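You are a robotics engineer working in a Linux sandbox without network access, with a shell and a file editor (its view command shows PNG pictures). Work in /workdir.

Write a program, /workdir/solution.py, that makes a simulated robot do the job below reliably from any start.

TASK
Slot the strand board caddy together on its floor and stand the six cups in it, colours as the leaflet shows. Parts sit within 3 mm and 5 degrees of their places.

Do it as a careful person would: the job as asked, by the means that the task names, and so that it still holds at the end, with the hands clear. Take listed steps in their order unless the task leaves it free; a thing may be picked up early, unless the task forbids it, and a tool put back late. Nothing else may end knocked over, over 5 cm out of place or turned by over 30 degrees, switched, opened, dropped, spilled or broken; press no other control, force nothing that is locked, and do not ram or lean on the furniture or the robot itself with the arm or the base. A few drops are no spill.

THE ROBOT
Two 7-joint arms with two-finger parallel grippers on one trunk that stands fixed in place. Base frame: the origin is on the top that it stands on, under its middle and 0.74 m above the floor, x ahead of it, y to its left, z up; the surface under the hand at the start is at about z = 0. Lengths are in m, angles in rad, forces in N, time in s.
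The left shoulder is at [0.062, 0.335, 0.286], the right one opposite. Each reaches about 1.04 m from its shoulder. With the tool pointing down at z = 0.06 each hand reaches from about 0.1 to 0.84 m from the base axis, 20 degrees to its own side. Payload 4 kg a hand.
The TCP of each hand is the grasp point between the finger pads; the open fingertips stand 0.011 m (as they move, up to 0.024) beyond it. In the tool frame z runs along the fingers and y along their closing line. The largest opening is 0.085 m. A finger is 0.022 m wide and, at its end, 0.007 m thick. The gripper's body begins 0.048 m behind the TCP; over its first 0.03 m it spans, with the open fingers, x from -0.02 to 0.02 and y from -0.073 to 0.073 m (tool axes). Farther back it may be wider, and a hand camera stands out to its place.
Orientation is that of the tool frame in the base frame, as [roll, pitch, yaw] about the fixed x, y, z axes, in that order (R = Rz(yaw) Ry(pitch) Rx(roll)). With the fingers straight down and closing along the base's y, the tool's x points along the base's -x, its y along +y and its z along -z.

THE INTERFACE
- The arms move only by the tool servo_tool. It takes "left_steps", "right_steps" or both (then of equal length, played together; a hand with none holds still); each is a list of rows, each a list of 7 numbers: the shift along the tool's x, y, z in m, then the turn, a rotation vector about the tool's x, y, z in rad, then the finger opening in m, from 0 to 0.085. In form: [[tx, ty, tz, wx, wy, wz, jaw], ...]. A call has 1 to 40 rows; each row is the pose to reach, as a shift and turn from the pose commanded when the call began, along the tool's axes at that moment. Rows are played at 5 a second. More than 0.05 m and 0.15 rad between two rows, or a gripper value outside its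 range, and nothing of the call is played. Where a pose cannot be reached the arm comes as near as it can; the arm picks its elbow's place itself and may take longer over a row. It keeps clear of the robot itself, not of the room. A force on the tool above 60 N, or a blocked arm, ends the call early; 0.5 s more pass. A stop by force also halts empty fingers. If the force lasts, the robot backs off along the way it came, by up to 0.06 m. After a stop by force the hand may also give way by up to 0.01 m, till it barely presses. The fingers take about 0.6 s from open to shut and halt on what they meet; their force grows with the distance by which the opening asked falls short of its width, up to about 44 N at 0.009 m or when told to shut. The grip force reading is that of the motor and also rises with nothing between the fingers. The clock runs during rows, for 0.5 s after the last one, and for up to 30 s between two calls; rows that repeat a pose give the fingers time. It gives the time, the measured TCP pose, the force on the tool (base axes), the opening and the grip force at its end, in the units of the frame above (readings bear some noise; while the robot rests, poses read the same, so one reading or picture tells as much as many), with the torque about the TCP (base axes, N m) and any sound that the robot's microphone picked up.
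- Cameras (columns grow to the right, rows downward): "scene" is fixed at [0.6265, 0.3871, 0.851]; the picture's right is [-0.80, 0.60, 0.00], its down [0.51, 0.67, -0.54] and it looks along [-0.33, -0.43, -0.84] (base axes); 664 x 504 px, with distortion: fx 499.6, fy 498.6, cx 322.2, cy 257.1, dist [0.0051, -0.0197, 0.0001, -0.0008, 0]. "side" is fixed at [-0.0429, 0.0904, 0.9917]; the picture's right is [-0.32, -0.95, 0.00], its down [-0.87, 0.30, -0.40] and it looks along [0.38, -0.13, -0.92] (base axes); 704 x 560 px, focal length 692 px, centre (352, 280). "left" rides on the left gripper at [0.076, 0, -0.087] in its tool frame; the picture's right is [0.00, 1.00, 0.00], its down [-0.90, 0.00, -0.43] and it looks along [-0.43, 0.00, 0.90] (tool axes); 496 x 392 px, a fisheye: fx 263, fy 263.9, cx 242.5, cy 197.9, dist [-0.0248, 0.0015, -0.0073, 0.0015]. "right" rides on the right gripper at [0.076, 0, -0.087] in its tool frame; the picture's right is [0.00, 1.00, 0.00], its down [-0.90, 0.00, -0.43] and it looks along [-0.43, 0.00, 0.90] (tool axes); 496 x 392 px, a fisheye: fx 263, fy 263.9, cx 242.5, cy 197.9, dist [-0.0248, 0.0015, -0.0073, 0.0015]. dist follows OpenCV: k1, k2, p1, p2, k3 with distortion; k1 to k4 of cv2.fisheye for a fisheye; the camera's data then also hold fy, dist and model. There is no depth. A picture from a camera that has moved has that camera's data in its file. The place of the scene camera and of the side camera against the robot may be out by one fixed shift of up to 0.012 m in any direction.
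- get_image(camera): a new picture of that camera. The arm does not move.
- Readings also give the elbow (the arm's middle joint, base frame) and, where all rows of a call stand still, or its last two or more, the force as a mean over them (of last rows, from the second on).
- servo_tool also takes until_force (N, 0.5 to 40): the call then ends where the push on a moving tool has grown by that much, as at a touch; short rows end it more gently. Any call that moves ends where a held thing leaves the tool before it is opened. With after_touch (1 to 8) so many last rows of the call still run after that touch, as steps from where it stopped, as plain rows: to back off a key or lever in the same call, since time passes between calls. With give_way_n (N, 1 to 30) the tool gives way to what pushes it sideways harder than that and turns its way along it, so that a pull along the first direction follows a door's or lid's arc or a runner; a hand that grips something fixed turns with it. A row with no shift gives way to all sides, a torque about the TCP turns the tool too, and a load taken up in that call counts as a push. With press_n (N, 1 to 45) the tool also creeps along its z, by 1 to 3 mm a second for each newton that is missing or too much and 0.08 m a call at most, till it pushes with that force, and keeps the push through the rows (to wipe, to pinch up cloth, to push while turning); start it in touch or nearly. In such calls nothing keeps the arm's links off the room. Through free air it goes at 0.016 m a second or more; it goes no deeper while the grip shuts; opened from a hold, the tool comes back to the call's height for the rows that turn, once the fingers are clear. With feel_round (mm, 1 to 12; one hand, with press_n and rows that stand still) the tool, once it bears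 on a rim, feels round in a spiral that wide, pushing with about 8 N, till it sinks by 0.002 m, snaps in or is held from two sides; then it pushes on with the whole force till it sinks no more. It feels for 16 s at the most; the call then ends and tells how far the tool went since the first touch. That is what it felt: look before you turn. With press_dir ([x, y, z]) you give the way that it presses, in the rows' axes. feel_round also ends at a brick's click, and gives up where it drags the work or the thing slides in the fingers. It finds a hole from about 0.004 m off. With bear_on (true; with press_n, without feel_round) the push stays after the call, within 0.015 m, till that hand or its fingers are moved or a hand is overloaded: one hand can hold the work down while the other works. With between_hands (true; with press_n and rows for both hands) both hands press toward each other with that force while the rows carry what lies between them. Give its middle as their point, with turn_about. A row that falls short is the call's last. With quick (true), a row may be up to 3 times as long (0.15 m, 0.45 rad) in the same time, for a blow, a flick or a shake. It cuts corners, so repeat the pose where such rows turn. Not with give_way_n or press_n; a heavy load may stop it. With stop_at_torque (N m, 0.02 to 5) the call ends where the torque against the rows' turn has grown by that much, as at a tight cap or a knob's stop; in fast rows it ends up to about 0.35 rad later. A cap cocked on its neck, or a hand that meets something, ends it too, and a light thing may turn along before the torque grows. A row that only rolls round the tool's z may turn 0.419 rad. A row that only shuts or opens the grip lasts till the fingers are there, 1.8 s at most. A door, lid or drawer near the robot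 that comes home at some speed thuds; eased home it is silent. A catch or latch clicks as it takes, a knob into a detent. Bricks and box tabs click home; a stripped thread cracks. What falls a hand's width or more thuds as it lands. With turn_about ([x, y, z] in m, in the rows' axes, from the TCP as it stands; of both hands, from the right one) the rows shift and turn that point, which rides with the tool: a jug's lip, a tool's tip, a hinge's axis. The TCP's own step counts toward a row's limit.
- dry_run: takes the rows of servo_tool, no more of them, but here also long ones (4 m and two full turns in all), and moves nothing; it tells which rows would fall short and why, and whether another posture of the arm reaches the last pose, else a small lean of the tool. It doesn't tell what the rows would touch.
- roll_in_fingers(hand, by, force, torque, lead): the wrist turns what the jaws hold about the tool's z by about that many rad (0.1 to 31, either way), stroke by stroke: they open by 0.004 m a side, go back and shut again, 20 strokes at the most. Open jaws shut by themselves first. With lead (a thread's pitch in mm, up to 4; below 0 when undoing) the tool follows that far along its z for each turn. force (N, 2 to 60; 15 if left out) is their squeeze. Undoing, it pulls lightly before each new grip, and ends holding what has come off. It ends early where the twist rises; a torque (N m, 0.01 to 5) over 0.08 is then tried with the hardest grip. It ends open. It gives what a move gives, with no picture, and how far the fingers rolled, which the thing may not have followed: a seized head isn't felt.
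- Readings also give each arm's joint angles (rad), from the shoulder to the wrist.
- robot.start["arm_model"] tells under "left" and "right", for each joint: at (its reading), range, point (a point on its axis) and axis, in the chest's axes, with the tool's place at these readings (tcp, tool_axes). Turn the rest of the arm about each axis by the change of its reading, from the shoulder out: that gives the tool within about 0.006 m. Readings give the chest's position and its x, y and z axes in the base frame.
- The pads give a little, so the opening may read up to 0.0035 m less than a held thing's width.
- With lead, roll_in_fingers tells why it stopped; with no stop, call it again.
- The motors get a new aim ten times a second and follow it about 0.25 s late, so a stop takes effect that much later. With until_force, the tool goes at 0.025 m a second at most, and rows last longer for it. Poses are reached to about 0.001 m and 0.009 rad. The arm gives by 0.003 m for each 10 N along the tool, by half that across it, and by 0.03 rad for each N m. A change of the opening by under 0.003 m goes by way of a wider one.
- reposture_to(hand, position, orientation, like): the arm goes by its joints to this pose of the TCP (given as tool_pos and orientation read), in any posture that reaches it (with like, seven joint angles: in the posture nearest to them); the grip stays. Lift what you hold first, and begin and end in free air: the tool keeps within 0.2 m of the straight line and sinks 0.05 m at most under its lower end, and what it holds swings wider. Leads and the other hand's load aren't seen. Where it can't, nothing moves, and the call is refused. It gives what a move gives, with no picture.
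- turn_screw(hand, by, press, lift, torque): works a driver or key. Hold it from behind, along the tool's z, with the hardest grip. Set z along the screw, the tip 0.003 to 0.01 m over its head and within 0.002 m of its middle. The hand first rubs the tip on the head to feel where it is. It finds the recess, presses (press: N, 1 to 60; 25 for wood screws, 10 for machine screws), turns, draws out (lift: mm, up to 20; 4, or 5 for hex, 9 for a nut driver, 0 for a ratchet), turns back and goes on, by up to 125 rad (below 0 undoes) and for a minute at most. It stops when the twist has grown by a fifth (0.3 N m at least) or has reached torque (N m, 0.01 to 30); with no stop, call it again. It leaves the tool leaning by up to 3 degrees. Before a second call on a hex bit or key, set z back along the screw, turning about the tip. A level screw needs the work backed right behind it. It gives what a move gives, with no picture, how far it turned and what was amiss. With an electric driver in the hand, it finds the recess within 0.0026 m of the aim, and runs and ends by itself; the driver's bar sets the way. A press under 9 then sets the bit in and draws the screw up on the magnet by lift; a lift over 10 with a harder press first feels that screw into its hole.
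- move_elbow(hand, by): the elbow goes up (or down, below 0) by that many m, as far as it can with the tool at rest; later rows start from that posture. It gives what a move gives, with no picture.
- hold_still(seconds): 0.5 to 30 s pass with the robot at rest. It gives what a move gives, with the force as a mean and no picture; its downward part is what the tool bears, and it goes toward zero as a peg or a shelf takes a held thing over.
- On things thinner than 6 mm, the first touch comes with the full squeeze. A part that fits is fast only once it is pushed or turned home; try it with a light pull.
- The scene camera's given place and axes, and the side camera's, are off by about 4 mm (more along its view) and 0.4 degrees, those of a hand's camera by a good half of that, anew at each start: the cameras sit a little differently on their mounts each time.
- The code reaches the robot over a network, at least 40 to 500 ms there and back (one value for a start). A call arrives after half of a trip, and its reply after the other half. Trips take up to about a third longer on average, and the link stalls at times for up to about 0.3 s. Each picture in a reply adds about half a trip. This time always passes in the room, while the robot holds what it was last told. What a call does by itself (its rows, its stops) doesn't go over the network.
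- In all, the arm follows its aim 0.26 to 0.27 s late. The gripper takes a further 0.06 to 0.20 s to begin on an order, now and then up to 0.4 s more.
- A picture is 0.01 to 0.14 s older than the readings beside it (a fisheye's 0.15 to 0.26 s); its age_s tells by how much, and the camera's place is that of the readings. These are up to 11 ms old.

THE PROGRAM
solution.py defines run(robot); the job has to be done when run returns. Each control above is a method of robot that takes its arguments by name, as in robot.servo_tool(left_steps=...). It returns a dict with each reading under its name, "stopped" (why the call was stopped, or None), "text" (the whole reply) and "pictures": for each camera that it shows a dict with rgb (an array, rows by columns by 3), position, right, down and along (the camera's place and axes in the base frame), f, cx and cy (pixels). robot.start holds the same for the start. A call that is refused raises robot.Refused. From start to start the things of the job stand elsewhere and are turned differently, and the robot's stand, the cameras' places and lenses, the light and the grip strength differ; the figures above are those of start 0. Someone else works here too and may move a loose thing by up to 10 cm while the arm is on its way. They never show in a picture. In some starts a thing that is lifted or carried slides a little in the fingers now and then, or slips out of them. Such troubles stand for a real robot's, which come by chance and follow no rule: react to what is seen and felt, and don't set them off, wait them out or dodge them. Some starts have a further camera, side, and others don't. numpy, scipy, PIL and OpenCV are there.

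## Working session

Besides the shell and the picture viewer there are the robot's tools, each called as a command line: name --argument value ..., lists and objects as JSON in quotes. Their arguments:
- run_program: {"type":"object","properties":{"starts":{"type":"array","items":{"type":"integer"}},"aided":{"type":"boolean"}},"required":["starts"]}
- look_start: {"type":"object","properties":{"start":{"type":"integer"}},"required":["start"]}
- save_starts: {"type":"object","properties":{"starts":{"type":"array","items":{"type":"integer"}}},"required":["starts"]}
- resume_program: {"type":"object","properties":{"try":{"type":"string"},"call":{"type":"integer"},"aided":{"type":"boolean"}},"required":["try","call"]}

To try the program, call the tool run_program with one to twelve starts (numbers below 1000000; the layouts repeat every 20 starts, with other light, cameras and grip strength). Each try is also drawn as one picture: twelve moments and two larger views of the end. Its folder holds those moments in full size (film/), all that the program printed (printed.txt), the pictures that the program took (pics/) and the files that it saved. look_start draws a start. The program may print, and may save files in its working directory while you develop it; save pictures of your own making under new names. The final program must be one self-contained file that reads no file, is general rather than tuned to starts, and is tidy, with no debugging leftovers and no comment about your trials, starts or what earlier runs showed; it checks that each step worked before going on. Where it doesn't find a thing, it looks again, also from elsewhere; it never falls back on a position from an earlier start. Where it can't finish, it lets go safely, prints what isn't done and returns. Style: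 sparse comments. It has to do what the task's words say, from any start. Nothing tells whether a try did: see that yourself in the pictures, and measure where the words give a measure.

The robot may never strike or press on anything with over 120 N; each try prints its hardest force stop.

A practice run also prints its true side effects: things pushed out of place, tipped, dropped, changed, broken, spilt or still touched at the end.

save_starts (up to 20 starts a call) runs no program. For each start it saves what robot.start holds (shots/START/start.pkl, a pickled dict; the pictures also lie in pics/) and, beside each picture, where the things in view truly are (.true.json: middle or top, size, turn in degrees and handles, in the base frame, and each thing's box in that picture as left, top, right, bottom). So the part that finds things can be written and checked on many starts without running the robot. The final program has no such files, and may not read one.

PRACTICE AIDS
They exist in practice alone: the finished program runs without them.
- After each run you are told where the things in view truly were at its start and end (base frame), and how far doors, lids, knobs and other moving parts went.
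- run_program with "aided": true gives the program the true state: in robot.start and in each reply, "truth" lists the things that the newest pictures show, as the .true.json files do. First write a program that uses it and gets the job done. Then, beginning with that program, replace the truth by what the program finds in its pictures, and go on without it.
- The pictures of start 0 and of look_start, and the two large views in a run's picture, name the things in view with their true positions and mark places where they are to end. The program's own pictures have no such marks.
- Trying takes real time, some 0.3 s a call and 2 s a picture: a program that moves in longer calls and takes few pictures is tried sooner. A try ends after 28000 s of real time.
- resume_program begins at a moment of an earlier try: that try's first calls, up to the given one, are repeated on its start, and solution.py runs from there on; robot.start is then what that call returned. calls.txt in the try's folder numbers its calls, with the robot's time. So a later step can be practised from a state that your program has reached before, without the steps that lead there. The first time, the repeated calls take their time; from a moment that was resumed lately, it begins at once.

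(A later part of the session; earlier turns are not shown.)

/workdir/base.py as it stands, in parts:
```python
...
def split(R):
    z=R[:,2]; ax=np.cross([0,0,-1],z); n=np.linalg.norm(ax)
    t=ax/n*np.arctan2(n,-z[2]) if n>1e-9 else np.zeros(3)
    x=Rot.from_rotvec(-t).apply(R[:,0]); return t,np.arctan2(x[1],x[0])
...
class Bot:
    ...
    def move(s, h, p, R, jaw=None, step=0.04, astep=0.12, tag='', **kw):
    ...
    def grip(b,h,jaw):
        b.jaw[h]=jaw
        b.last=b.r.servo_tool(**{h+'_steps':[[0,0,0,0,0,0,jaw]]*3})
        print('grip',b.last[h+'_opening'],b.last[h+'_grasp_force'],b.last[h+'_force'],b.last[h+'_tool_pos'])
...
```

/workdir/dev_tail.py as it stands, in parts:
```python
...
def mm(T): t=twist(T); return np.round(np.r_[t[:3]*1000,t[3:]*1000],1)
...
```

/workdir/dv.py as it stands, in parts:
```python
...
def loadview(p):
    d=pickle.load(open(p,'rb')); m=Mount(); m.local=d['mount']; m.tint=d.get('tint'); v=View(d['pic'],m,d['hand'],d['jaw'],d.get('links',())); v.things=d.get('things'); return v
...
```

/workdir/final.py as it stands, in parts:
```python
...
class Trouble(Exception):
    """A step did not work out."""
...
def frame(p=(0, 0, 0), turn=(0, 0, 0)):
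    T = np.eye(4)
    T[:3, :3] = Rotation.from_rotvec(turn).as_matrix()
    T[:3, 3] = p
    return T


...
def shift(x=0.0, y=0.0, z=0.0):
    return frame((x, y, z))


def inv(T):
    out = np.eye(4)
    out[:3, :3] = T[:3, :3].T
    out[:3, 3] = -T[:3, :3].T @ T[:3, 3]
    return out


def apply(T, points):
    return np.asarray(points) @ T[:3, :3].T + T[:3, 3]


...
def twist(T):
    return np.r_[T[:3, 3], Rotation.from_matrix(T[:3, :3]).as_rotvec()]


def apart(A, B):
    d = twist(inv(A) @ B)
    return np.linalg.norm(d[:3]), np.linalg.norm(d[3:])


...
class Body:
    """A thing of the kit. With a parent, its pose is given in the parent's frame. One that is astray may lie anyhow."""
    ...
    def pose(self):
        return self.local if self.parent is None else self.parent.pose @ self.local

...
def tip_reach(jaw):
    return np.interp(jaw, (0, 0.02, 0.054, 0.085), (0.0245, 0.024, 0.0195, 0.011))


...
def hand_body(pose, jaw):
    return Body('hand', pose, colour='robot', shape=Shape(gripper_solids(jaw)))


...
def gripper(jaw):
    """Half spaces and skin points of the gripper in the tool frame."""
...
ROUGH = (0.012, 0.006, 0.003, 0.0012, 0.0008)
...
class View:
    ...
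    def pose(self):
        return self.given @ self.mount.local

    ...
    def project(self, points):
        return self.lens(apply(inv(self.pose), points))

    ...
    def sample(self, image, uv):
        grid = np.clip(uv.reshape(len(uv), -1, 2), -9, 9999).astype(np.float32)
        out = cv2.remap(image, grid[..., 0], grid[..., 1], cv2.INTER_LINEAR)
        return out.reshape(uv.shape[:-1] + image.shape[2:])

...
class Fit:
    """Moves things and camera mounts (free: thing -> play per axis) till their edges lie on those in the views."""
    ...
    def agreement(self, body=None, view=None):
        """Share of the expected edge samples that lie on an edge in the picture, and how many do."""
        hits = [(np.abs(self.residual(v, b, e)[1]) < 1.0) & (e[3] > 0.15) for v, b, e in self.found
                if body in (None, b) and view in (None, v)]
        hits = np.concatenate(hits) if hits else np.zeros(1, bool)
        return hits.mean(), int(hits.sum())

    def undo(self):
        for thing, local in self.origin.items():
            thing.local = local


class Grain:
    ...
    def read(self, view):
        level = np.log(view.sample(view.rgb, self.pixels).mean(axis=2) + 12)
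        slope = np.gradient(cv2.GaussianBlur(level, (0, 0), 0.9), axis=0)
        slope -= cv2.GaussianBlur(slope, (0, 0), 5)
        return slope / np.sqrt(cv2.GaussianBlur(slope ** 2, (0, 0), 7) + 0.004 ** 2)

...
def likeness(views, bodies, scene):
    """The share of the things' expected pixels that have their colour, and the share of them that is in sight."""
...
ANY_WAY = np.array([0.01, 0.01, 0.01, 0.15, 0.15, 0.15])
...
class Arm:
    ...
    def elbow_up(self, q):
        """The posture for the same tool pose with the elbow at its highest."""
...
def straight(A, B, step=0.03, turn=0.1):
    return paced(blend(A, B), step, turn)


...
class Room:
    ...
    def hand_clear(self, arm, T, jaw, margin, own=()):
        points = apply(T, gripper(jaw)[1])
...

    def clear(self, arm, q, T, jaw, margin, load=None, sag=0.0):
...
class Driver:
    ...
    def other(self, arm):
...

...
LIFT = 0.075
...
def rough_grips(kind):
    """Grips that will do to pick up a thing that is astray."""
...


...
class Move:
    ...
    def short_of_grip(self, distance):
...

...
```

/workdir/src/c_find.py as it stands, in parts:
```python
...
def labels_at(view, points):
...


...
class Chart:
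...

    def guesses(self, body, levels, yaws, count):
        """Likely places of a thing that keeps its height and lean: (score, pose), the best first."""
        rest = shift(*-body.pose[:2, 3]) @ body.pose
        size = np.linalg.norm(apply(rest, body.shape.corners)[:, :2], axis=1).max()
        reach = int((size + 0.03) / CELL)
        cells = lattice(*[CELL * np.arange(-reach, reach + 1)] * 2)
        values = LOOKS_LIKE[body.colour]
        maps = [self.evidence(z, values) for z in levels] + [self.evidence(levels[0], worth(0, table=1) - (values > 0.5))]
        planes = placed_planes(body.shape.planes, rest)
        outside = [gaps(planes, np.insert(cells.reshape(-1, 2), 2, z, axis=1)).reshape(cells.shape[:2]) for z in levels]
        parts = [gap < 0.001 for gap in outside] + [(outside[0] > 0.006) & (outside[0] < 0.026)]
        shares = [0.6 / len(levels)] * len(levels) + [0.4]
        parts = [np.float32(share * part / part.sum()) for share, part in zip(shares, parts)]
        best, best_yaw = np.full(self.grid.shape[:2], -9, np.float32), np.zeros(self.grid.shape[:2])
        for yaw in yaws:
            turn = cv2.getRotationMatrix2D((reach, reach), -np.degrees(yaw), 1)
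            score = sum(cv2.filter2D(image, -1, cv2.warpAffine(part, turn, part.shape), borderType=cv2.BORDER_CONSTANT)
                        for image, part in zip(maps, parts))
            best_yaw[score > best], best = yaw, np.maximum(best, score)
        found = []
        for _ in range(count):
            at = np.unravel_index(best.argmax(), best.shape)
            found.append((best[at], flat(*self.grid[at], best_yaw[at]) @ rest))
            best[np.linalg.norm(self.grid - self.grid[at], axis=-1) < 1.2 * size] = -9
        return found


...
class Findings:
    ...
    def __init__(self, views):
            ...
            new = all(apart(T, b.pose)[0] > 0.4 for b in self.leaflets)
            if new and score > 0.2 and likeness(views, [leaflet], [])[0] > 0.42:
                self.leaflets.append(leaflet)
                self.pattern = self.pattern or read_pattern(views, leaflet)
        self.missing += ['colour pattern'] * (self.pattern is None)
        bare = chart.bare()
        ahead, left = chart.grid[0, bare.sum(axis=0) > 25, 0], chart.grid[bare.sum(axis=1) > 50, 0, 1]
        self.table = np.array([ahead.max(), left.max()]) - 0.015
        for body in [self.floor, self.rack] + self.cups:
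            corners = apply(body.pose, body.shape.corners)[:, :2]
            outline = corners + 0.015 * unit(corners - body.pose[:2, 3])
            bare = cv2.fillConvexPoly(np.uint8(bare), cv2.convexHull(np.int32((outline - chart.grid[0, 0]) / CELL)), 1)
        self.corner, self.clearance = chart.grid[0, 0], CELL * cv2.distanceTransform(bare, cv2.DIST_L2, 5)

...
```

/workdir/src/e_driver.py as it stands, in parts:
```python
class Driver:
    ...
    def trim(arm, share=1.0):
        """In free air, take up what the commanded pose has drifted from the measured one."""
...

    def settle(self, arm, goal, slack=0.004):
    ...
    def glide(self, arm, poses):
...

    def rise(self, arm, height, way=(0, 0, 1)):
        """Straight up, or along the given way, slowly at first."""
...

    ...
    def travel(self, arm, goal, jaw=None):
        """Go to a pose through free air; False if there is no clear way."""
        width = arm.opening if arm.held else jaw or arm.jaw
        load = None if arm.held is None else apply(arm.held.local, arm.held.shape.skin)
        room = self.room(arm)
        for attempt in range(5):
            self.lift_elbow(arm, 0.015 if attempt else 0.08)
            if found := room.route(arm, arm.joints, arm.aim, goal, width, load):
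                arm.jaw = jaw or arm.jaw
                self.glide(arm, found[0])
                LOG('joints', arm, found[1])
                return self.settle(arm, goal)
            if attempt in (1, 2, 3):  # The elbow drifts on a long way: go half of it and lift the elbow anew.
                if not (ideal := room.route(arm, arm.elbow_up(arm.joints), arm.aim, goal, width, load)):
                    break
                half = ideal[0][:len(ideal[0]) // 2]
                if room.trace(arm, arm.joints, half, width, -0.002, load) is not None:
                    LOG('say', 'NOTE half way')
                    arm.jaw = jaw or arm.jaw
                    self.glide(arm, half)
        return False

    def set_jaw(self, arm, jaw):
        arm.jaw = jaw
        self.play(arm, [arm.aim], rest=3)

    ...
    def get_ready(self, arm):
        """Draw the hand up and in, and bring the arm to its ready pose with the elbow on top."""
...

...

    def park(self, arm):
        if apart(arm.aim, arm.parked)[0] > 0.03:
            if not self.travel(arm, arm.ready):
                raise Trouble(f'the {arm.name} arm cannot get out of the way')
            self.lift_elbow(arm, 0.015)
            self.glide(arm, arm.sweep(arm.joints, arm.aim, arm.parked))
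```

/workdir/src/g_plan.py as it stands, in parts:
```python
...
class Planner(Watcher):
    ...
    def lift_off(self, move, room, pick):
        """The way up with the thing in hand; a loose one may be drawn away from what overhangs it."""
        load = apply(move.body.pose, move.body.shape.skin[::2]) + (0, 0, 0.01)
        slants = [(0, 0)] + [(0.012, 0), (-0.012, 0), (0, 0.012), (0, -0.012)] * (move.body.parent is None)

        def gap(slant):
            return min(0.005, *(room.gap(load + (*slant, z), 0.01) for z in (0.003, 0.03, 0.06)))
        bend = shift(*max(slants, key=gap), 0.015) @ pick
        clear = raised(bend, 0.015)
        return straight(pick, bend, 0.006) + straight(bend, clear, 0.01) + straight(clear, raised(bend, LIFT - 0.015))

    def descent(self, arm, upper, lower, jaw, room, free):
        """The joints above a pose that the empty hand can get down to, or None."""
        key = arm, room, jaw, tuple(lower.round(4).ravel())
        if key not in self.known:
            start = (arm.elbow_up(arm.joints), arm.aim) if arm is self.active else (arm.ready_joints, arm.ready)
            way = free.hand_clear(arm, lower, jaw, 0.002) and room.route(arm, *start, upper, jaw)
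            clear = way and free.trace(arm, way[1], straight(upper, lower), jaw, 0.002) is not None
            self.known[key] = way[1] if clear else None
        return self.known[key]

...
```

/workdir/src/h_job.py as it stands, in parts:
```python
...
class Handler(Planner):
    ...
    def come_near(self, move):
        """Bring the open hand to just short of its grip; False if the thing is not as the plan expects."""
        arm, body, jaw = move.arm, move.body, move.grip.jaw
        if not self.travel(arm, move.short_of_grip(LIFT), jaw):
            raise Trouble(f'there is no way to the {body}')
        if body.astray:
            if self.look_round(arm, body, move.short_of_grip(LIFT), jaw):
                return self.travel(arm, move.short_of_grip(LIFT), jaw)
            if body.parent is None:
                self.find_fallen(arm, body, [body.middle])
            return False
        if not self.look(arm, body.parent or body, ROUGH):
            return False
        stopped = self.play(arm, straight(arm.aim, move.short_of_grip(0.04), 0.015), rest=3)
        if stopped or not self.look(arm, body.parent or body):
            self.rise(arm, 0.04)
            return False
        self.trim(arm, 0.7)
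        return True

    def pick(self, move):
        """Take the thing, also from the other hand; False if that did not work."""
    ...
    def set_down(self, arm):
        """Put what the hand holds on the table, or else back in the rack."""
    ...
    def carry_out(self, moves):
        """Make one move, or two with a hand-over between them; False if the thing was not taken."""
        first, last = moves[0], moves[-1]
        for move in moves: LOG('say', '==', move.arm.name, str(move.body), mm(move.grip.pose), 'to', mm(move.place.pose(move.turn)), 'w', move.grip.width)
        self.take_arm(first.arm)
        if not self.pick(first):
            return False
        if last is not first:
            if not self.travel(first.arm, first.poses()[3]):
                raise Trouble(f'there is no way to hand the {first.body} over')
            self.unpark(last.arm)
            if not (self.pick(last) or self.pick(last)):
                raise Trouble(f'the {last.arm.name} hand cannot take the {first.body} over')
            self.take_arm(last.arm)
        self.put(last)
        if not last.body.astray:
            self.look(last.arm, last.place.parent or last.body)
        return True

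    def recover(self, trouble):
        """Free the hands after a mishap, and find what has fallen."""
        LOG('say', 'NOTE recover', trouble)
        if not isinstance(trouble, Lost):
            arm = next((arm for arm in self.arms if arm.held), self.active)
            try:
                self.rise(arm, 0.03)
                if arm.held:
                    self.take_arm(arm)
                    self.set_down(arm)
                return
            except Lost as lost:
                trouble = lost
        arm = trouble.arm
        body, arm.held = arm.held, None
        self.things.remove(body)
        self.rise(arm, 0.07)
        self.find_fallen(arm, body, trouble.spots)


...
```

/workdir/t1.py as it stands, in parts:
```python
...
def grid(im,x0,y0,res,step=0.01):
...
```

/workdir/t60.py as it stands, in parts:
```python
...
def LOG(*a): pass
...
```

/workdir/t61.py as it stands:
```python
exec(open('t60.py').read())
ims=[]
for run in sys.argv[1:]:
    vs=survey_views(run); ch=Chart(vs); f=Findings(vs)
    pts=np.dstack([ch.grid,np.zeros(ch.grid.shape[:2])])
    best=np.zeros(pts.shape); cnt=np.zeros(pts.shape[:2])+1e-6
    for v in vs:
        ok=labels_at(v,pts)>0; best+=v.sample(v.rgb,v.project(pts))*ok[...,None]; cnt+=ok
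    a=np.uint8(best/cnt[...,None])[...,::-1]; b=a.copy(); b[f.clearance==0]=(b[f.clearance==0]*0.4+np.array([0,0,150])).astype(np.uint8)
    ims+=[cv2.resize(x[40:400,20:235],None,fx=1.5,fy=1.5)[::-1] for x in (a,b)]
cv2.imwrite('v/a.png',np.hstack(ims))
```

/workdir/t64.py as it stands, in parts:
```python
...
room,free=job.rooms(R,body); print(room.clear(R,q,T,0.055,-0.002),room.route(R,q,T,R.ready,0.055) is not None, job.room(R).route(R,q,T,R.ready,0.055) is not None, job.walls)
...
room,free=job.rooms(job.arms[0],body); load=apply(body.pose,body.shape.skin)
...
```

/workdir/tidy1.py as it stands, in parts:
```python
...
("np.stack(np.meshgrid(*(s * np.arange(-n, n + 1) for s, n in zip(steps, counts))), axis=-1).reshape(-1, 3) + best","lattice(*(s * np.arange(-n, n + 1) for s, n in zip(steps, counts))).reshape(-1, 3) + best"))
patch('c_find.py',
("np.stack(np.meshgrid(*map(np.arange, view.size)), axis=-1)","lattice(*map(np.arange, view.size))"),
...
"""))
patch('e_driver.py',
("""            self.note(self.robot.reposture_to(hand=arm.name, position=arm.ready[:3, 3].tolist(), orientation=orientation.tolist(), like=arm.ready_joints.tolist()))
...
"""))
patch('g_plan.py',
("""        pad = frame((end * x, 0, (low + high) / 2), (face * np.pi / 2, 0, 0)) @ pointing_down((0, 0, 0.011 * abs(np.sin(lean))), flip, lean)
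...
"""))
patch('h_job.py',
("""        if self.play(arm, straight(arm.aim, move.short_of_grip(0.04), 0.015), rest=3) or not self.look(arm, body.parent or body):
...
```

```bash
cd /workdir && cat > ed1.py <<'E'
def sub(f,a,b):
    s=open('src/'+f).read(); assert s.count(a)==1,(f,a,s.count(a)); open('src/'+f,'w').write(s.replace(a,b))
sub('e_driver.py','''                arm.jaw = jaw or arm.jaw
                self.glide(arm, found[0])
                LOG('joints', arm, found[1])
                return self.settle(arm, goal)
''','''                arm.jaw, start = jaw or arm.jaw, arm.aim
                self.glide(arm, found[0])
                LOG('joints', arm, found[1])
                arrived = self.settle(arm, goal)
                if not arrived:
                    self.retrace(arm, [start] + found[0])
                return arrived
''')
sub('e_driver.py','''    def set_jaw(self, arm, jaw):''','''    def retrace(self, arm, way):
        """Go back along a way that the arm could not follow to its end."""
        now = np.argmin([np.dot(apart(T, arm.pose), (1, 0.1)) for T in way])
        LOG('say', 'NOTE retrace', now, len(way), mm(arm.pose), arm.joints.round(2))
        self.trim(arm)
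        self.glide(arm, straight(arm.aim, way[now]) + way[:now][::-1])
        self.settle(arm, way[0])

    def set_jaw(self, arm, jaw):''')
sub('e_driver.py','''    def park(self, arm):
        if apart(arm.aim, arm.parked)[0] > 0.03:
            if not self.travel(arm, arm.ready):
                raise Trouble(f'the {arm.name} arm cannot get out of the way')
''','''    def withdraw(self, arm):
        if not self.travel(arm, arm.ready):
            LOG('say', 'NOTE withdraw', arm.name, mm(arm.pose), arm.joints.round(2))
            self.rise(arm, max(0.0, 0.22 - arm.aim[2, 3]))
            self.get_ready(arm)

    def park(self, arm):
        if apart(arm.aim, arm.parked)[0] > 0.03:
            self.withdraw(arm)
''')
sub('g_plan.py','''            start = (arm.elbow_up(arm.joints), arm.aim) if arm is self.active else (arm.ready_joints, arm.ready)
''','''            start = arm.ready_joints, arm.ready
            if arm is self.active and room.clear(arm, q := arm.elbow_up(arm.joints), arm.aim, jaw, -0.002):
                start = q, arm.aim
''')
sub('g_plan.py','''        slants = [(0, 0)] + [(0.012, 0), (-0.012, 0), (0, 0.012), (0, -0.012)] * (move.body.parent is None)

        def gap(slant):
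            return min(0.005, *(room.gap(load + (*slant, z), 0.01) for z in (0.003, 0.03, 0.06)))
''','''        slants = [(0, 0)] + [(0.012, 0), (-0.012, 0), (0, 0.012), (0, -0.012)] * (move.body.parent is None)
        heights = (0.003, 0.03, 0.06)
        if move.body.astray and move.body.parent is None:
            load, heights = np.vstack([load, apply(pick, gripper(move.grip.width)[1]) + (0, 0, 0.01)]), heights + (0.09,)
            slants += [(0.03 * np.cos(a), 0.03 * np.sin(a)) for a in np.arange(8) * np.pi / 4]

        def gap(slant):
            return min(0.005, *(room.gap(load + (*slant, z), 0.01) for z in heights))
''')
sub('h_job.py','''                    self.set_down(arm)
                return
            except Lost as lost:''','''                    self.set_down(arm)
                self.withdraw(arm)
                return
            except Lost as lost:''')
E
python ed1.py && sed -n '/def recover/,/find_fallen/p' src/h_job.py && sed -n '/def look_round/,/def watch/p' src/f_watch.py && export OMP_NUM_THREADS=1 && python t64.py | head -4 | cut -c1-250; python t63.py runs/035_start272 59 | cut -c1-250 | head -3
```

```text
    def recover(self, trouble):
        """Free the hands after a mishap, and find what has fallen."""
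        LOG('say', 'NOTE recover', trouble)
        if not isinstance(trouble, Lost):
            arm = next((arm for arm in self.arms if arm.held), self.active)
            try:
                self.rise(arm, 0.03)
                if arm.held:
                    self.take_arm(arm)
                    self.set_down(arm)
                self.withdraw(arm)
                return
            except Lost as lost:
                trouble = lost
        arm = trouble.arm
        body, arm.held = arm.held, None
        self.things.remove(body)
        self.rise(arm, 0.07)
        self.find_fallen(arm, body, trouble.spots)
    def look_round(self, arm, body, above, jaw):
        """Measure a thing that is astray from about the pose above its grip; False if it is not as expected."""
        views = [self.view(arm.name) for y in (-0.035, 0.035, 0) if self.travel(arm, above @ shift(0, y), jaw)]
        other = self.other(arm)
        fit = Fit(views, [body], self.things + [hand_body(other.pose, other.opening)], {body: ANY_WAY / 3}, ROUGH)
        LOG('look', arm, views, fit)
        agreement, count = fit.agreement()
        if agreement < 0.5 or count < 30:
            fit.undo()
        return agreement >= 0.5 and count >= 30

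    def watch(self, view):
[ 431.4 -492.6   86.8 1144.1 2925.2   -3. ] [ 0.41 -0.41  0.09  2.81  0.   -0.  ] [[0.06, -0.33, 0.29], [0.24, -0.47, 0.64], [0.43, -0.49, 0.4]]
[-0.38  0.54  0.05  1.96 -0.04  0.65  2.85] True False
right w44 at [103.   4.  22.] lean 0.00/0.79 -> [380. 100. 300.] + left w9 at [ 0.  0. 93.] lean 1.57/0.00 -> rack
False True True [0.691 0.643]
[array([   0., -108.,    6.]), array([0., 0., 6.]), array([  0., 108.,   6.])]
144 Counter({'left': 72, 'right': 72})
Counter({'left 2 ok': 68, 'right 2 ok': 36, 'right 2 reach': 15, 'right lift': 12, 'right descent': 8, 'left 2 reach': 2, 'left descent': 2, 'right put': 1})
```

```bash
cd /workdir && cat > t65.py <<'E'
# pivot search on the failed hand-over
exec(''.join(open(f).read() for f in sorted(__import__('glob').glob('src/*.py')))+open('dev_tail.py').read())
import pickle,time
exec('def loadview'+open('dv.py').read().split('def loadview')[1].split('def rv')[0])
for ns in ((57,58,59),(60,61,62)):
    vs=[loadview('runs/035_start269/view%03d.pkl'%n) for n in ns]
    B=[Body(k,T,colour=c) for k,c,T in vs[0].things]; body=[b for b in B if b.kind=='handle'][0]
    grip=[g for g in rough_grips('handle') if np.allclose(twist(g.pose),[0.103,0.0188,0.022,0,2.2214,-2.2214],atol=2e-3)][0]
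    planned=frame((0.4012,-0.1367,0.2576),(0.2712,-1.0121,-2.4435)); hand=planned@grip.pose
    scene=B+[hand_body(hand,0.044)]; tip=hand@shift(z=tip_reach(0.044)-0.004)
    t=time.time(); res=[]
    for a in np.arange(-1.2,1.21,0.08):
        body.local=tip@frame(turn=(0,a,0))@inv(tip)@planned
        f=Fit(vs,[body],scene,{body:ANY_WAY/3},ROUGH[:1]); ag=f.agreement()
        f.undo(); res.append((round(a,2),round(float(likeness(vs,[body],scene)[0]),2),round(float(ag[0]),2),ag[1]))
    print(time.time()-t); print(*['%.2f:%.2f/%.2f/%d'%r for r in res])
    for r in sorted(res,key=lambda r:-r[1])[:3]:
        body.local=tip@frame(turn=(0,r[0],0))@inv(tip)@planned
        f=Fit(vs,[body],scene,{body:ANY_WAY/3},ROUGH); print(r[0],f.agreement(),mm(inv(tip)@body.local@inv(planned)@tip))
E
OMP_NUM_THREADS=1 python t65.py
```

```text
2.811368465423584
-1.20:0.35/0.09/49 -1.12:0.15/0.04/25 -1.04:0.07/0.02/12 -0.96:0.05/0.07/31 -0.88:0.09/0.05/20 -0.80:0.22/0.11/63 -0.72:0.42/0.25/81 -0.64:0.67/0.70/184 -0.56:0.91/0.90/224 -0.48:0.97/0.93/227 -0.40:0.82/0.85/217 -0.32:0.77/0.20/55 -0.24:0.75/0.08/23 -0.16:0.77/0.04/12 -0.08:0.76/0.06/16 0.00:0.76/0.06/18 0.08:0.75/0.03/8 0.16:0.71/0.06/19 0.24:0.60/0.02/6 0.32:0.40/0.07/30 0.40:0.12/0.05/26 0.48:0.01/0.05/31 0.56:0.06/0.05/31 0.64:0.08/0.05/30 0.72:0.12/0.04/26 0.80:0.22/0.05/31 0.88:0.55/0.04/22 0.96:0.86/0.05/26 1.04:1.00/0.07/35 1.12:0.00/0.07/35 1.20:0.00/0.06/33
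1.04 (np.float64(0.09683794466403162), 49) [   8.6    2.5    4.5   67.2 1142.6  -70.1]
-0.48 (np.float64(0.9477911646586346), 236) [  -0.3   -0.8    0.6  -21.6 -496.5    1.6]
-0.56 (np.float64(0.9477911646586346), 236) [  -0.3   -0.8    0.6  -21.5 -496.9    1.5]
2.760136127471924
-1.20:0.36/0.10/51 -1.12:0.17/0.03/19 -1.04:0.06/0.03/15 -0.96:0.06/0.08/37 -0.88:0.09/0.05/20 -0.80:0.23/0.10/54 -0.72:0.41/0.19/61 -0.64:0.67/0.43/111 -0.56:0.91/0.89/223 -0.48:0.96/0.89/221 -0.40:0.82/0.81/206 -0.32:0.77/0.12/31 -0.24:0.76/0.12/35 -0.16:0.77/0.06/17 -0.08:0.76/0.07/18 0.00:0.77/0.07/20 0.08:0.77/0.06/17 0.16:0.73/0.06/21 0.24:0.60/0.03/10 0.32:0.38/0.07/31 0.40:0.13/0.06/29 0.48:0.02/0.05/29 0.56:0.06/0.05/31 0.64:0.09/0.03/19 0.72:0.15/0.04/27 0.80:0.18/0.04/28 0.88:0.50/0.04/26 0.96:0.93/0.06/30 1.04:0.00/0.08/40 1.12:0.00/0.08/39 1.20:0.00/0.09/45
-0.48 (np.float64(0.9163346613545816), 230) [  -0.6   -1.1    0.4  -20.3 -497.3    2. ]
0.96 (np.float64(0.08551483420593368), 49) [   6.4    0.9    1.6   85.7 1037.   -75.7]
-0.56 (np.float64(0.9163346613545816), 230) [  -0.6   -1.1    0.3  -20.1 -497.7    2. ]
```

```bash
cd /workdir && sed -n '/def carry_out/,/return True/p' src/h_job.py | head -24 && cat > ed2.py <<'E'
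exec(open('ed1.py').read().split("sub('e_driver")[0])
sub('f_watch.py','''        other = self.other(arm)
        fit = Fit(views, [body], self.things + [hand_body(other.pose, other.opening)], {body: ANY_WAY / 3}, ROUGH)
        LOG('look', arm, views, fit)
        agreement, count = fit.agreement()
        if agreement < 0.5 or count < 30:
            fit.undo()
        return agreement >= 0.5 and count >= 30
''','''        other, was = self.other(arm), body.local
        scene, pads = self.things + [hand_body(other.pose, other.opening)], shift(z=tip_reach(other.opening) - 0.004)
        pivots = sorted(0.1 * np.arange(-12, 13), key=abs) if body is other.held else [0]
        for angle in pivots:
            body.local = pads @ frame(turn=(0, angle, 0)) @ inv(pads) @ was
            fit = Fit(views, [body], scene, {body: ANY_WAY / 3}, ROUGH)
            agreement, count = fit.agreement()
            LOG('look', arm, views, fit) if not angle or agreement > 0.7 else 0
            if agreement >= (0.7 if angle else 0.5) and count >= 30:
                LOG('say', 'NOTE pivoted', angle, mm(body.local @ inv(was))) if body is other.held else 0
                return True
        body.local = was
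        return False
''')
sub('h_job.py','''                return self.travel(arm, move.short_of_grip(LIFT), jaw)
''','''                clear = self.room(arm, body).hand_clear(arm, move.short_of_grip(0), jaw, -0.003)
                return clear and self.travel(arm, move.short_of_grip(LIFT), jaw)
''')
sub('h_job.py','''            if not (self.pick(last) or self.pick(last)):
                raise Trouble(f'the {last.arm.name} hand cannot take the {first.body} over')
''','''            if not self.pick(last):
                self.travel(first.arm, first.place.pose(0) @ inv(first.body.local))
                if not self.pick(last):
                    raise Trouble(f'the {last.arm.name} hand cannot take the {first.body} over')
''')
sub('c_find.py','''    def guesses(self, body, levels''','''    def plain(self):
        """Where some view shows the table with no edge in it, as small or clear things would have."""
        points, good, seen = np.dstack([self.grid, np.zeros(self.grid.shape[:2])]), 0, 0.3
        for view in self.views:
            level, labels = np.log(cv2.blur(view.rgb.mean(axis=2), (3, 3)) + 8), labels_at(view, points)
            edges = cv2.morphologyEx(view.sample(level, view.project(points)), cv2.MORPH_GRADIENT, np.ones((3, 3)))
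            good, seen = good + ((labels == 1) & (edges < 0.07)), seen + (labels > 0)
        return good > 0.2 * seen

    def guesses(self, body, levels''')
sub('c_find.py','''        for body in [self.floor, self.rack] + self.cups:
            corners''','''        bare &= chart.plain()
        for body in [self.floor, self.rack] + self.cups:
            corners''')
E
python ed2.py && sed -i 's/ims+=\[cv2.resize(x\[40:400,20:235\],None,fx=1.5,fy=1.5)\[::-1\] for x in (a,b)\]/ims+=[cv2.resize(b[40:400,20:235],None,fx=1.2,fy=1.2)[::-1]]/; s/np.hstack(ims))/np.vstack([np.hstack(ims[:5]),np.hstack(ims[5:])]))/' t61.py && OMP_NUM_THREADS=1 python t61.py runs/035_start269 runs/035_start272 runs/033_start25[4-9] runs/033_start26[01]
```

```text
    def carry_out(self, moves):
        """Make one move, or two with a hand-over between them; False if the thing was not taken."""
        first, last = moves[0], moves[-1]
        for move in moves: LOG('say', '==', move.arm.name, str(move.body), mm(move.grip.pose), 'to', mm(move.place.pose(move.turn)), 'w', move.grip.width)
        self.take_arm(first.arm)
        if not self.pick(first):
            return False
        if last is not first:
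            if not self.travel(first.arm, first.poses()[3]):
                raise Trouble(f'there is no way to hand the {first.body} over')
            self.unpark(last.arm)
            if not (self.pick(last) or self.pick(last)):
                raise Trouble(f'the {last.arm.name} hand cannot take the {first.body} over')
            self.take_arm(last.arm)
        self.put(last)
        if not last.body.astray:
            self.look(last.arm, last.place.parent or last.body)
        return True
```

View /workdir/v/a.png

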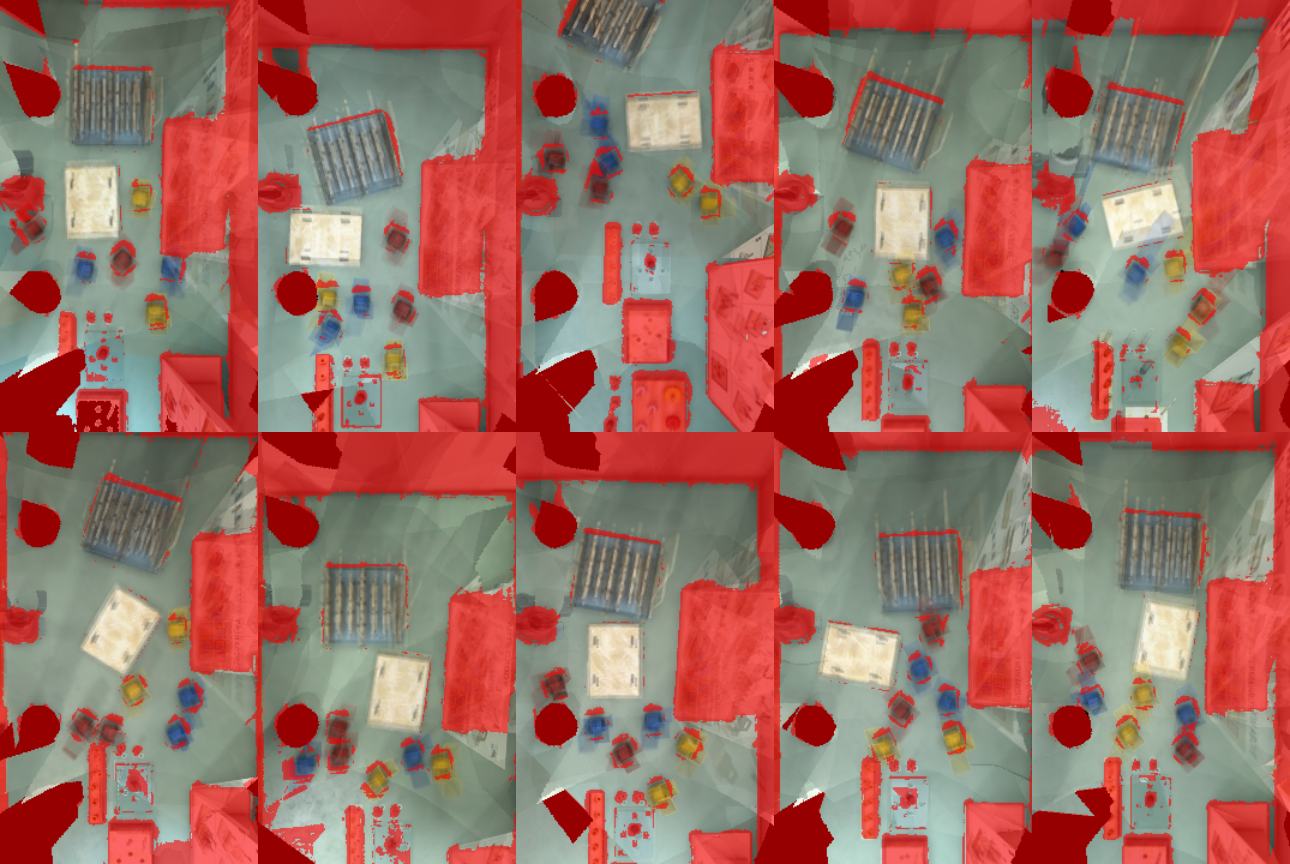

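```bash
cd /workdir && ls && wc -l src/*.py && grep -n "plain" src/*.py && cat t61.py
```

```text
bak
base.py
build.sh
ck
dev_tail.py
dv.py
ed1.py
ed2.py
fake.py
final.py
fits.py
fs.py
o1.txt
o2.txt
pecks.py
pics
runs
scan.py
shots
show_truth.py
solution.py
src
start0
strip.py
t1.py
t10.py
t11.py
t12.py
t13.py
t14.py
t15.py
t16.py
t17.py
t18.py
t19.py
t2.py
t20.py
t21.py
t22.py
t23.py
t24.py
t25.py
t26.py
t27.py
t28.py
t29.py
t3.py
t30.py
t31.py
t32.py
t33.py
t34.py
t35.py
t36.py
t37.py
t38.py
t39.py
t4.py
t40.py
t41.py
t42.py
t43.py
t44.py
t45.py
t46.py
t47.py
t48.py
t49.py
t5.py
t50.py
t51.py
t52.py
t53.py
t54.py
t55.py
t56.py
t57.py
t58.py
t59.py
t6.py
t60.py
t61.py
t62.py
t63.py
t64.py
t65.py
t7.py
t8.py
t9.py
tidy1.py
v
vis.py
x1.py
x2.py
x3.py
x4.py
x5.py
x6.py
x7.py
x8.py
x9.py
   319 src/a_geom.py
   219 src/b_vision.py
    48 src/b_z_grain.py
   223 src/c_find.py
   168 src/c_z_fallen.py
   245 src/d_motion.py
   174 src/e_driver.py
   203 src/f_watch.py
   303 src/g_plan.py
   454 src/h_job.py
  2356 total
src/c_find.py:120:    def plain(self):
src/c_find.py:213:        bare &= chart.plain()
exec(open('t60.py').read())
ims=[]
for run in sys.argv[1:]:
    vs=survey_views(run); ch=Chart(vs); f=Findings(vs)
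    pts=np.dstack([ch.grid,np.zeros(ch.grid.shape[:2])])
    best=np.zeros(pts.shape); cnt=np.zeros(pts.shape[:2])+1e-6
    for v in vs:
        ok=labels_at(v,pts)>0; best+=v.sample(v.rgb,v.project(pts))*ok[...,None]; cnt+=ok
    a=np.uint8(best/cnt[...,None])[...,::-1]; b=a.copy(); b[f.clearance==0]=(b[f.clearance==0]*0.4+np.array([0,0,150])).astype(np.uint8)
    ims+=[cv2.resize(b[40:400,20:235],None,fx=1.2,fy=1.2)[::-1]]
cv2.imwrite('v/a.png',np.vstack([np.hstack(ims[:5]),np.hstack(ims[5:])]))
```

```bash
cd /workdir && cat src/c_find.py
```

```text
# ---------------------------------------------------------------- finding things

LABELS = ('unseen', 'table', 'rack', 'wood', 'white', 'red', 'yellow', 'blue', 'other')
CELL = 0.004


def robot_mask(view):
    mask = np.zeros(view.rgb.shape[:2], np.uint8)
    back = inv(view.pose)
    for a, b, radius in view.links:
        for p in apply(back, np.linspace(a, b, 16)):
            span = np.linalg.norm(p)
            if span > radius + 0.02 and p[2] > 0.3 * span:
                stretch = 1.1 if view.fisheye else (span / p[2]) ** 1.5
                size = view.focal[0] * stretch * np.tan(np.arcsin((radius + 0.01) / span))
                cv2.circle(mask, np.int32(view.lens(p)).tolist(), int(size), 1, -1)
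    if view.hand is not None:
        solids = gripper_solids(view.jaw)
        for corners in solids[:2] + solids[5:]:
            p = apply(back @ view.hand, np.vstack([corners, (corners + np.roll(corners, 1, axis=0)) / 2]))
            cv2.fillConvexPoly(mask, cv2.convexHull(np.int32(view.lens(p))), 1)
    pixels = lattice(*map(np.arange, view.size))
    return (cv2.dilate(mask, np.ones((9, 9))) > 0) | ~view.inside(pixels, 1)


def tints(view):
    """The smoothed picture, its red and blue against its green, and where it shows nothing of the room."""
    smooth = cv2.GaussianBlur(view.rgb, (0, 0), 0.8)
    level = np.log(smooth + 8)
    return smooth, level[..., ::2] - level[..., 1:2], robot_mask(view) | (smooth.max(axis=2) < 14)


def table_tint(views):
    """The commonest tint where one camera's views meet the table."""
    points = np.array(list(itertools.product(np.arange(0.05, 0.53, 0.015), np.arange(-0.45, 0.45, 0.015), [0])))
    seen = [np.zeros((1, 2))]
    for view in views:
        smooth, tint, unseen = tints(view)
        uv = view.project(points)
        u, v = np.int32(uv[view.inside(uv)]).T
        seen.append(tint[v, u][~unseen[v, u] & (smooth[v, u].max(axis=1) < 248)])
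    seen = np.vstack(seen)
    seen = seen[::1 + len(seen) // 1500]
    near = np.linalg.norm(seen[:, None] - seen, axis=2) < 0.04
    return seen[near[near.sum(axis=1).argmax()]].mean(axis=0)


def label(view):
    """Each pixel's index in LABELS; colours are judged against the table's."""
    if view.labels is None:
        smooth, tint, unseen = tints(view)
        a, b = np.moveaxis(tint - view.mount.tint, -1, 0)
        table, red = np.hypot(a + 0.01, b - 0.01) < 0.085, smooth[..., 0]
        glare = (red > 244) & (a < 0.37) & (b > -0.37)
        usual, brightest = np.percentile(np.r_[red[table & ~unseen & ~glare], 120], (50, 90))
        unseen |= np.where(glare, brightest > 225, (smooth[..., 2] > 246) & (b < 0.26))
        pale = (a > 0.05) & (a < 0.37) & (b > -0.37) & (b < 0.13)
        tests = dict(unseen=unseen, table=table & ~glare, rack=(np.hypot(a + 0.06, b - 0.17) < 0.09) & ~glare,
                     wood=pale & (a - b > 0.17), white=glare | pale & (red > 1.25 * usual),
                     red=(a > 0.4) & (b > 0.1 - 0.25 * a), yellow=(b < -0.37) & (a < 0.45 - 0.15 * b),
                     blue=(b > 0.26) & (a < 0.08))
        view.labels = np.uint8(np.select([tests[name] for name in LABELS[:-1]], range(len(tests)), len(tests)))
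    return view.labels


def labels_at(view, points):
    u, v = np.moveaxis(np.clip(np.rint(view.project(points)), 0, view.size - 1).astype(int), -1, 0)
    return label(view)[v, u]


def worth(rest=-1.0, **values):
    return np.array([0] + [values.get(name, rest) for name in LABELS[1:]], np.float32)


LOOKS_LIKE = {'wood': worth(-0.2, wood=1, white=0.8, table=-1), 'rack': worth(-0.6, rack=1, wood=0, white=0),
              'paper': worth(0.45, white=1, table=-1, rack=-1, other=0),
              **{c: worth(-0.6, table=-1, **{c: 1}) for c in COLOURS}}


def likeness(views, bodies, scene):
    """The share of the things' expected pixels that have their colour, and the share of them that is in sight."""
    corners = np.vstack([apply(b.pose, b.shape.corners) for b in bodies])
    middle = (corners.min(axis=0) + corners.max(axis=0)) / 2
    marks = np.linspace(-1, 1, 50) * np.linalg.norm(corners - middle, axis=1).max()
    everything = bodies + [b for b in scene if b not in bodies]
    planes = np.concatenate([placed_planes(b.shape.planes, b.pose) for b in everything])
    owner = np.concatenate([[i] * len(b.shape.planes) for i, b in enumerate(everything)])
    fits = np.array([LOOKS_LIKE[b.colour] > 0.5 for b in bodies])
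    good = seen = sight = 0
    for view in views:
        eye = view.pose[:3, 3]
        points = middle + lattice(marks, marks).reshape(-1, 2) @ np.linalg.svd([middle - eye])[2][1:]
        points = points[np.isfinite(first_hits(eye, points, planes[owner < len(bodies)])[0])]
        labels = labels_at(view, points)
        first = owner[first_hits(eye, points, planes)[1]]
        use = (first < len(bodies)) & (labels > 0)
        good, seen = good + fits[first[use], labels[use]].sum(), seen + use.sum()
        sight = max(sight, use.sum() / max(len(use), 1))
    return good / max(seen, 1), sight


class Chart:
    """Views laid over one another on level planes above a part of the table."""

    def __init__(self, views, low=(-0.15, -0.95), high=(0.95, 0.85)):
        self.views, self.planes = views, {}
        self.grid = lattice(*(np.arange(a, b, CELL) for a, b in zip(low, high)))

    def evidence(self, z, values):
        if z not in self.planes:
            points = np.dstack([self.grid, np.full(self.grid.shape[:2], z)])
            self.planes[z] = np.array([labels_at(view, points) for view in self.views])
        return values[self.planes[z]].sum(axis=0) / ((self.planes[z] > 0).sum(axis=0) + 0.3).astype(np.float32)

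    def bare(self):
        return self.evidence(0.0, worth(-0.25, table=1)) > 0.1

    def plain(self):
        """Where some view shows the table with no edge in it, as small or clear things would have."""
        points, good, seen = np.dstack([self.grid, np.zeros(self.grid.shape[:2])]), 0, 0.3
        for view in self.views:
            level, labels = np.log(cv2.blur(view.rgb.mean(axis=2), (3, 3)) + 8), labels_at(view, points)
            edges = cv2.morphologyEx(view.sample(level, view.project(points)), cv2.MORPH_GRADIENT, np.ones((3, 3)))
            good, seen = good + ((labels == 1) & (edges < 0.07)), seen + (labels > 0)
        return good > 0.2 * seen

    def guesses(self, body, levels, yaws, count):
        """Likely places of a thing that keeps its height and lean: (score, pose), the best first."""
        rest = shift(*-body.pose[:2, 3]) @ body.pose
        size = np.linalg.norm(apply(rest, body.shape.corners)[:, :2], axis=1).max()
        reach = int((size + 0.03) / CELL)
        cells = lattice(*[CELL * np.arange(-reach, reach + 1)] * 2)
        values = LOOKS_LIKE[body.colour]
        maps = [self.evidence(z, values) for z in levels] + [self.evidence(levels[0], worth(0, table=1) - (values > 0.5))]
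        planes = placed_planes(body.shape.planes, rest)
        outside = [gaps(planes, np.insert(cells.reshape(-1, 2), 2, z, axis=1)).reshape(cells.shape[:2]) for z in levels]
        parts = [gap < 0.001 for gap in outside] + [(outside[0] > 0.006) & (outside[0] < 0.026)]
        shares = [0.6 / len(levels)] * len(levels) + [0.4]
        parts = [np.float32(share * part / part.sum()) for share, part in zip(shares, parts)]
        best, best_yaw = np.full(self.grid.shape[:2], -9, np.float32), np.zeros(self.grid.shape[:2])
        for yaw in yaws:
            turn = cv2.getRotationMatrix2D((reach, reach), -np.degrees(yaw), 1)
            score = sum(cv2.filter2D(image, -1, cv2.warpAffine(part, turn, part.shape), borderType=cv2.BORDER_CONSTANT)
                        for image, part in zip(maps, parts))
            best_yaw[score > best], best = yaw, np.maximum(best, score)
        found = []
        for _ in range(count):
            at = np.unravel_index(best.argmax(), best.shape)
            found.append((best[at], flat(*self.grid[at], best_yaw[at]) @ rest))
            best[np.linalg.norm(self.grid - self.grid[at], axis=-1) < 1.2 * size] = -9
        return found


def read_pattern(views, leaflet):
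    """The colours in the leaflet's picture from above: two rows of three squares, 37 mm apart."""
    across, up = np.meshgrid(np.arange(-0.23, 0.23, 0.002), np.arange(0.33, -0.02, -0.002))
    face = apply(leaflet.pose, np.dstack([across, up * 0.589, up * 0.808]))
    readings = []
    for view in views:
        labels = labels_at(view, face)
        shares = np.array([cv2.blur(np.float32(labels == LABELS.index(c)), (7, 7)) for c in COLOURS])
        squares = np.array([np.roll(shares, (-row, -column), axis=(1, 2)) for row in (0, 18) for column in (0, 18, 37)])
        between = np.roll(shares.sum(axis=0), (-9, -9), axis=(0, 1)) + np.roll(shares.sum(axis=0), (-9, -28), axis=(0, 1))
        score = squares.max(axis=1).min(axis=0) - between / 2
        row, column = np.unravel_index(score.argmax(), score.shape)
        reading = tuple(COLOURS[i] for i in squares[:, :, row, column].argmax(axis=1))
        if score.max() > 0.5 and sorted(reading) == sorted(2 * COLOURS):
            readings.append(reading)
    return max(readings, key=readings.count, default=None)


LEVELS = {'floor': [0.011], 'rack': [0.021], 'cup': [0.058, 0.03, 0.005], 'leaflet': [0.002, 0.08]}
YAWS = {'floor': np.arange(-np.pi / 2, np.pi / 2, 0.04), 'rack': np.arange(-np.pi / 4, np.pi / 4, 0.04),
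        'cup': np.arange(-np.pi / 4, np.pi / 4, 0.1), 'leaflet': np.arange(-0.28, 0.29, 0.035)}


def standing_guesses(chart, body, count):
    return chart.guesses(body, LEVELS[body.kind], YAWS[body.kind], count)


class Findings:
    """The kit and its surroundings as the first views show them."""

    def __init__(self, views):
        for mount in {view.mount for view in views}:
            mount.tint = table_tint([view for view in views if view.mount is mount])
        chart = Chart(views)
        self.missing, self.leaflets, self.cups, self.pattern = [], [], [], None
        self.floor = Body('floor', shift(z=FLOOR_TOP))
        self.rack = Body('rack', np.eye(4), colour='rack')
        self.boards = [Body(kind, rack_slot(i, kind), self.rack) for i, kind in enumerate(RACK_ORDER)]
        for body, least in ((self.floor, 0.6), (self.rack, 0.3)):
            score, body.local = standing_guesses(chart, body, 1)[0]
            self.missing += [str(body)] * int(score < least)
        turns = [self.rack.local @ flat(0, 0, k * np.pi / 2) for k in range(4)]
        self.rack.local = max(turns, key=lambda T: likeness(views, [Body('handle', T @ self.boards[-1].local)], [])[0])
        for colour in COLOURS:
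            for score, T in standing_guesses(chart, Body('cup', np.eye(4), colour=colour), 2):
                self.cups.append(Body('cup', T, colour=colour))
                self.missing += [f'{colour} cup'] * int(score < 0.42 or likeness(views, self.cups[-1:], [])[0] < 0.55)
        for score, T in standing_guesses(chart, Body('leaflet', flat(0, 0, -np.pi / 2), colour='paper'), 3):
            leaflet = Body('leaflet', T, colour='paper')
            new = all(apart(T, b.pose)[0] > 0.4 for b in self.leaflets)
            if new and score > 0.2 and likeness(views, [leaflet], [])[0] > 0.42:
                self.leaflets.append(leaflet)
                self.pattern = self.pattern or read_pattern(views, leaflet)
        self.missing += ['colour pattern'] * (self.pattern is None)
        bare = chart.bare()
        ahead, left = chart.grid[0, bare.sum(axis=0) > 25, 0], chart.grid[bare.sum(axis=1) > 50, 0, 1]
        self.table = np.array([ahead.max(), left.max()]) - 0.015
        bare &= chart.plain()
        for body in [self.floor, self.rack] + self.cups:
            corners = apply(body.pose, body.shape.corners)[:, :2]
            outline = corners + 0.015 * unit(corners - body.pose[:2, 3])
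            bare = cv2.fillConvexPoly(np.uint8(bare), cv2.convexHull(np.int32((outline - chart.grid[0, 0]) / CELL)), 1)
        self.corner, self.clearance = chart.grid[0, 0], CELL * cv2.distanceTransform(bare, cv2.DIST_L2, 5)

    def bare_round(self, x, y):
        """How far the table is bare round a point, the kit's own parts aside."""
        cell = np.int32((np.array([x, y]) - self.corner) / CELL)[::-1]
        return self.clearance[tuple(np.clip(cell, 0, np.array(self.clearance.shape) - 1))]
```

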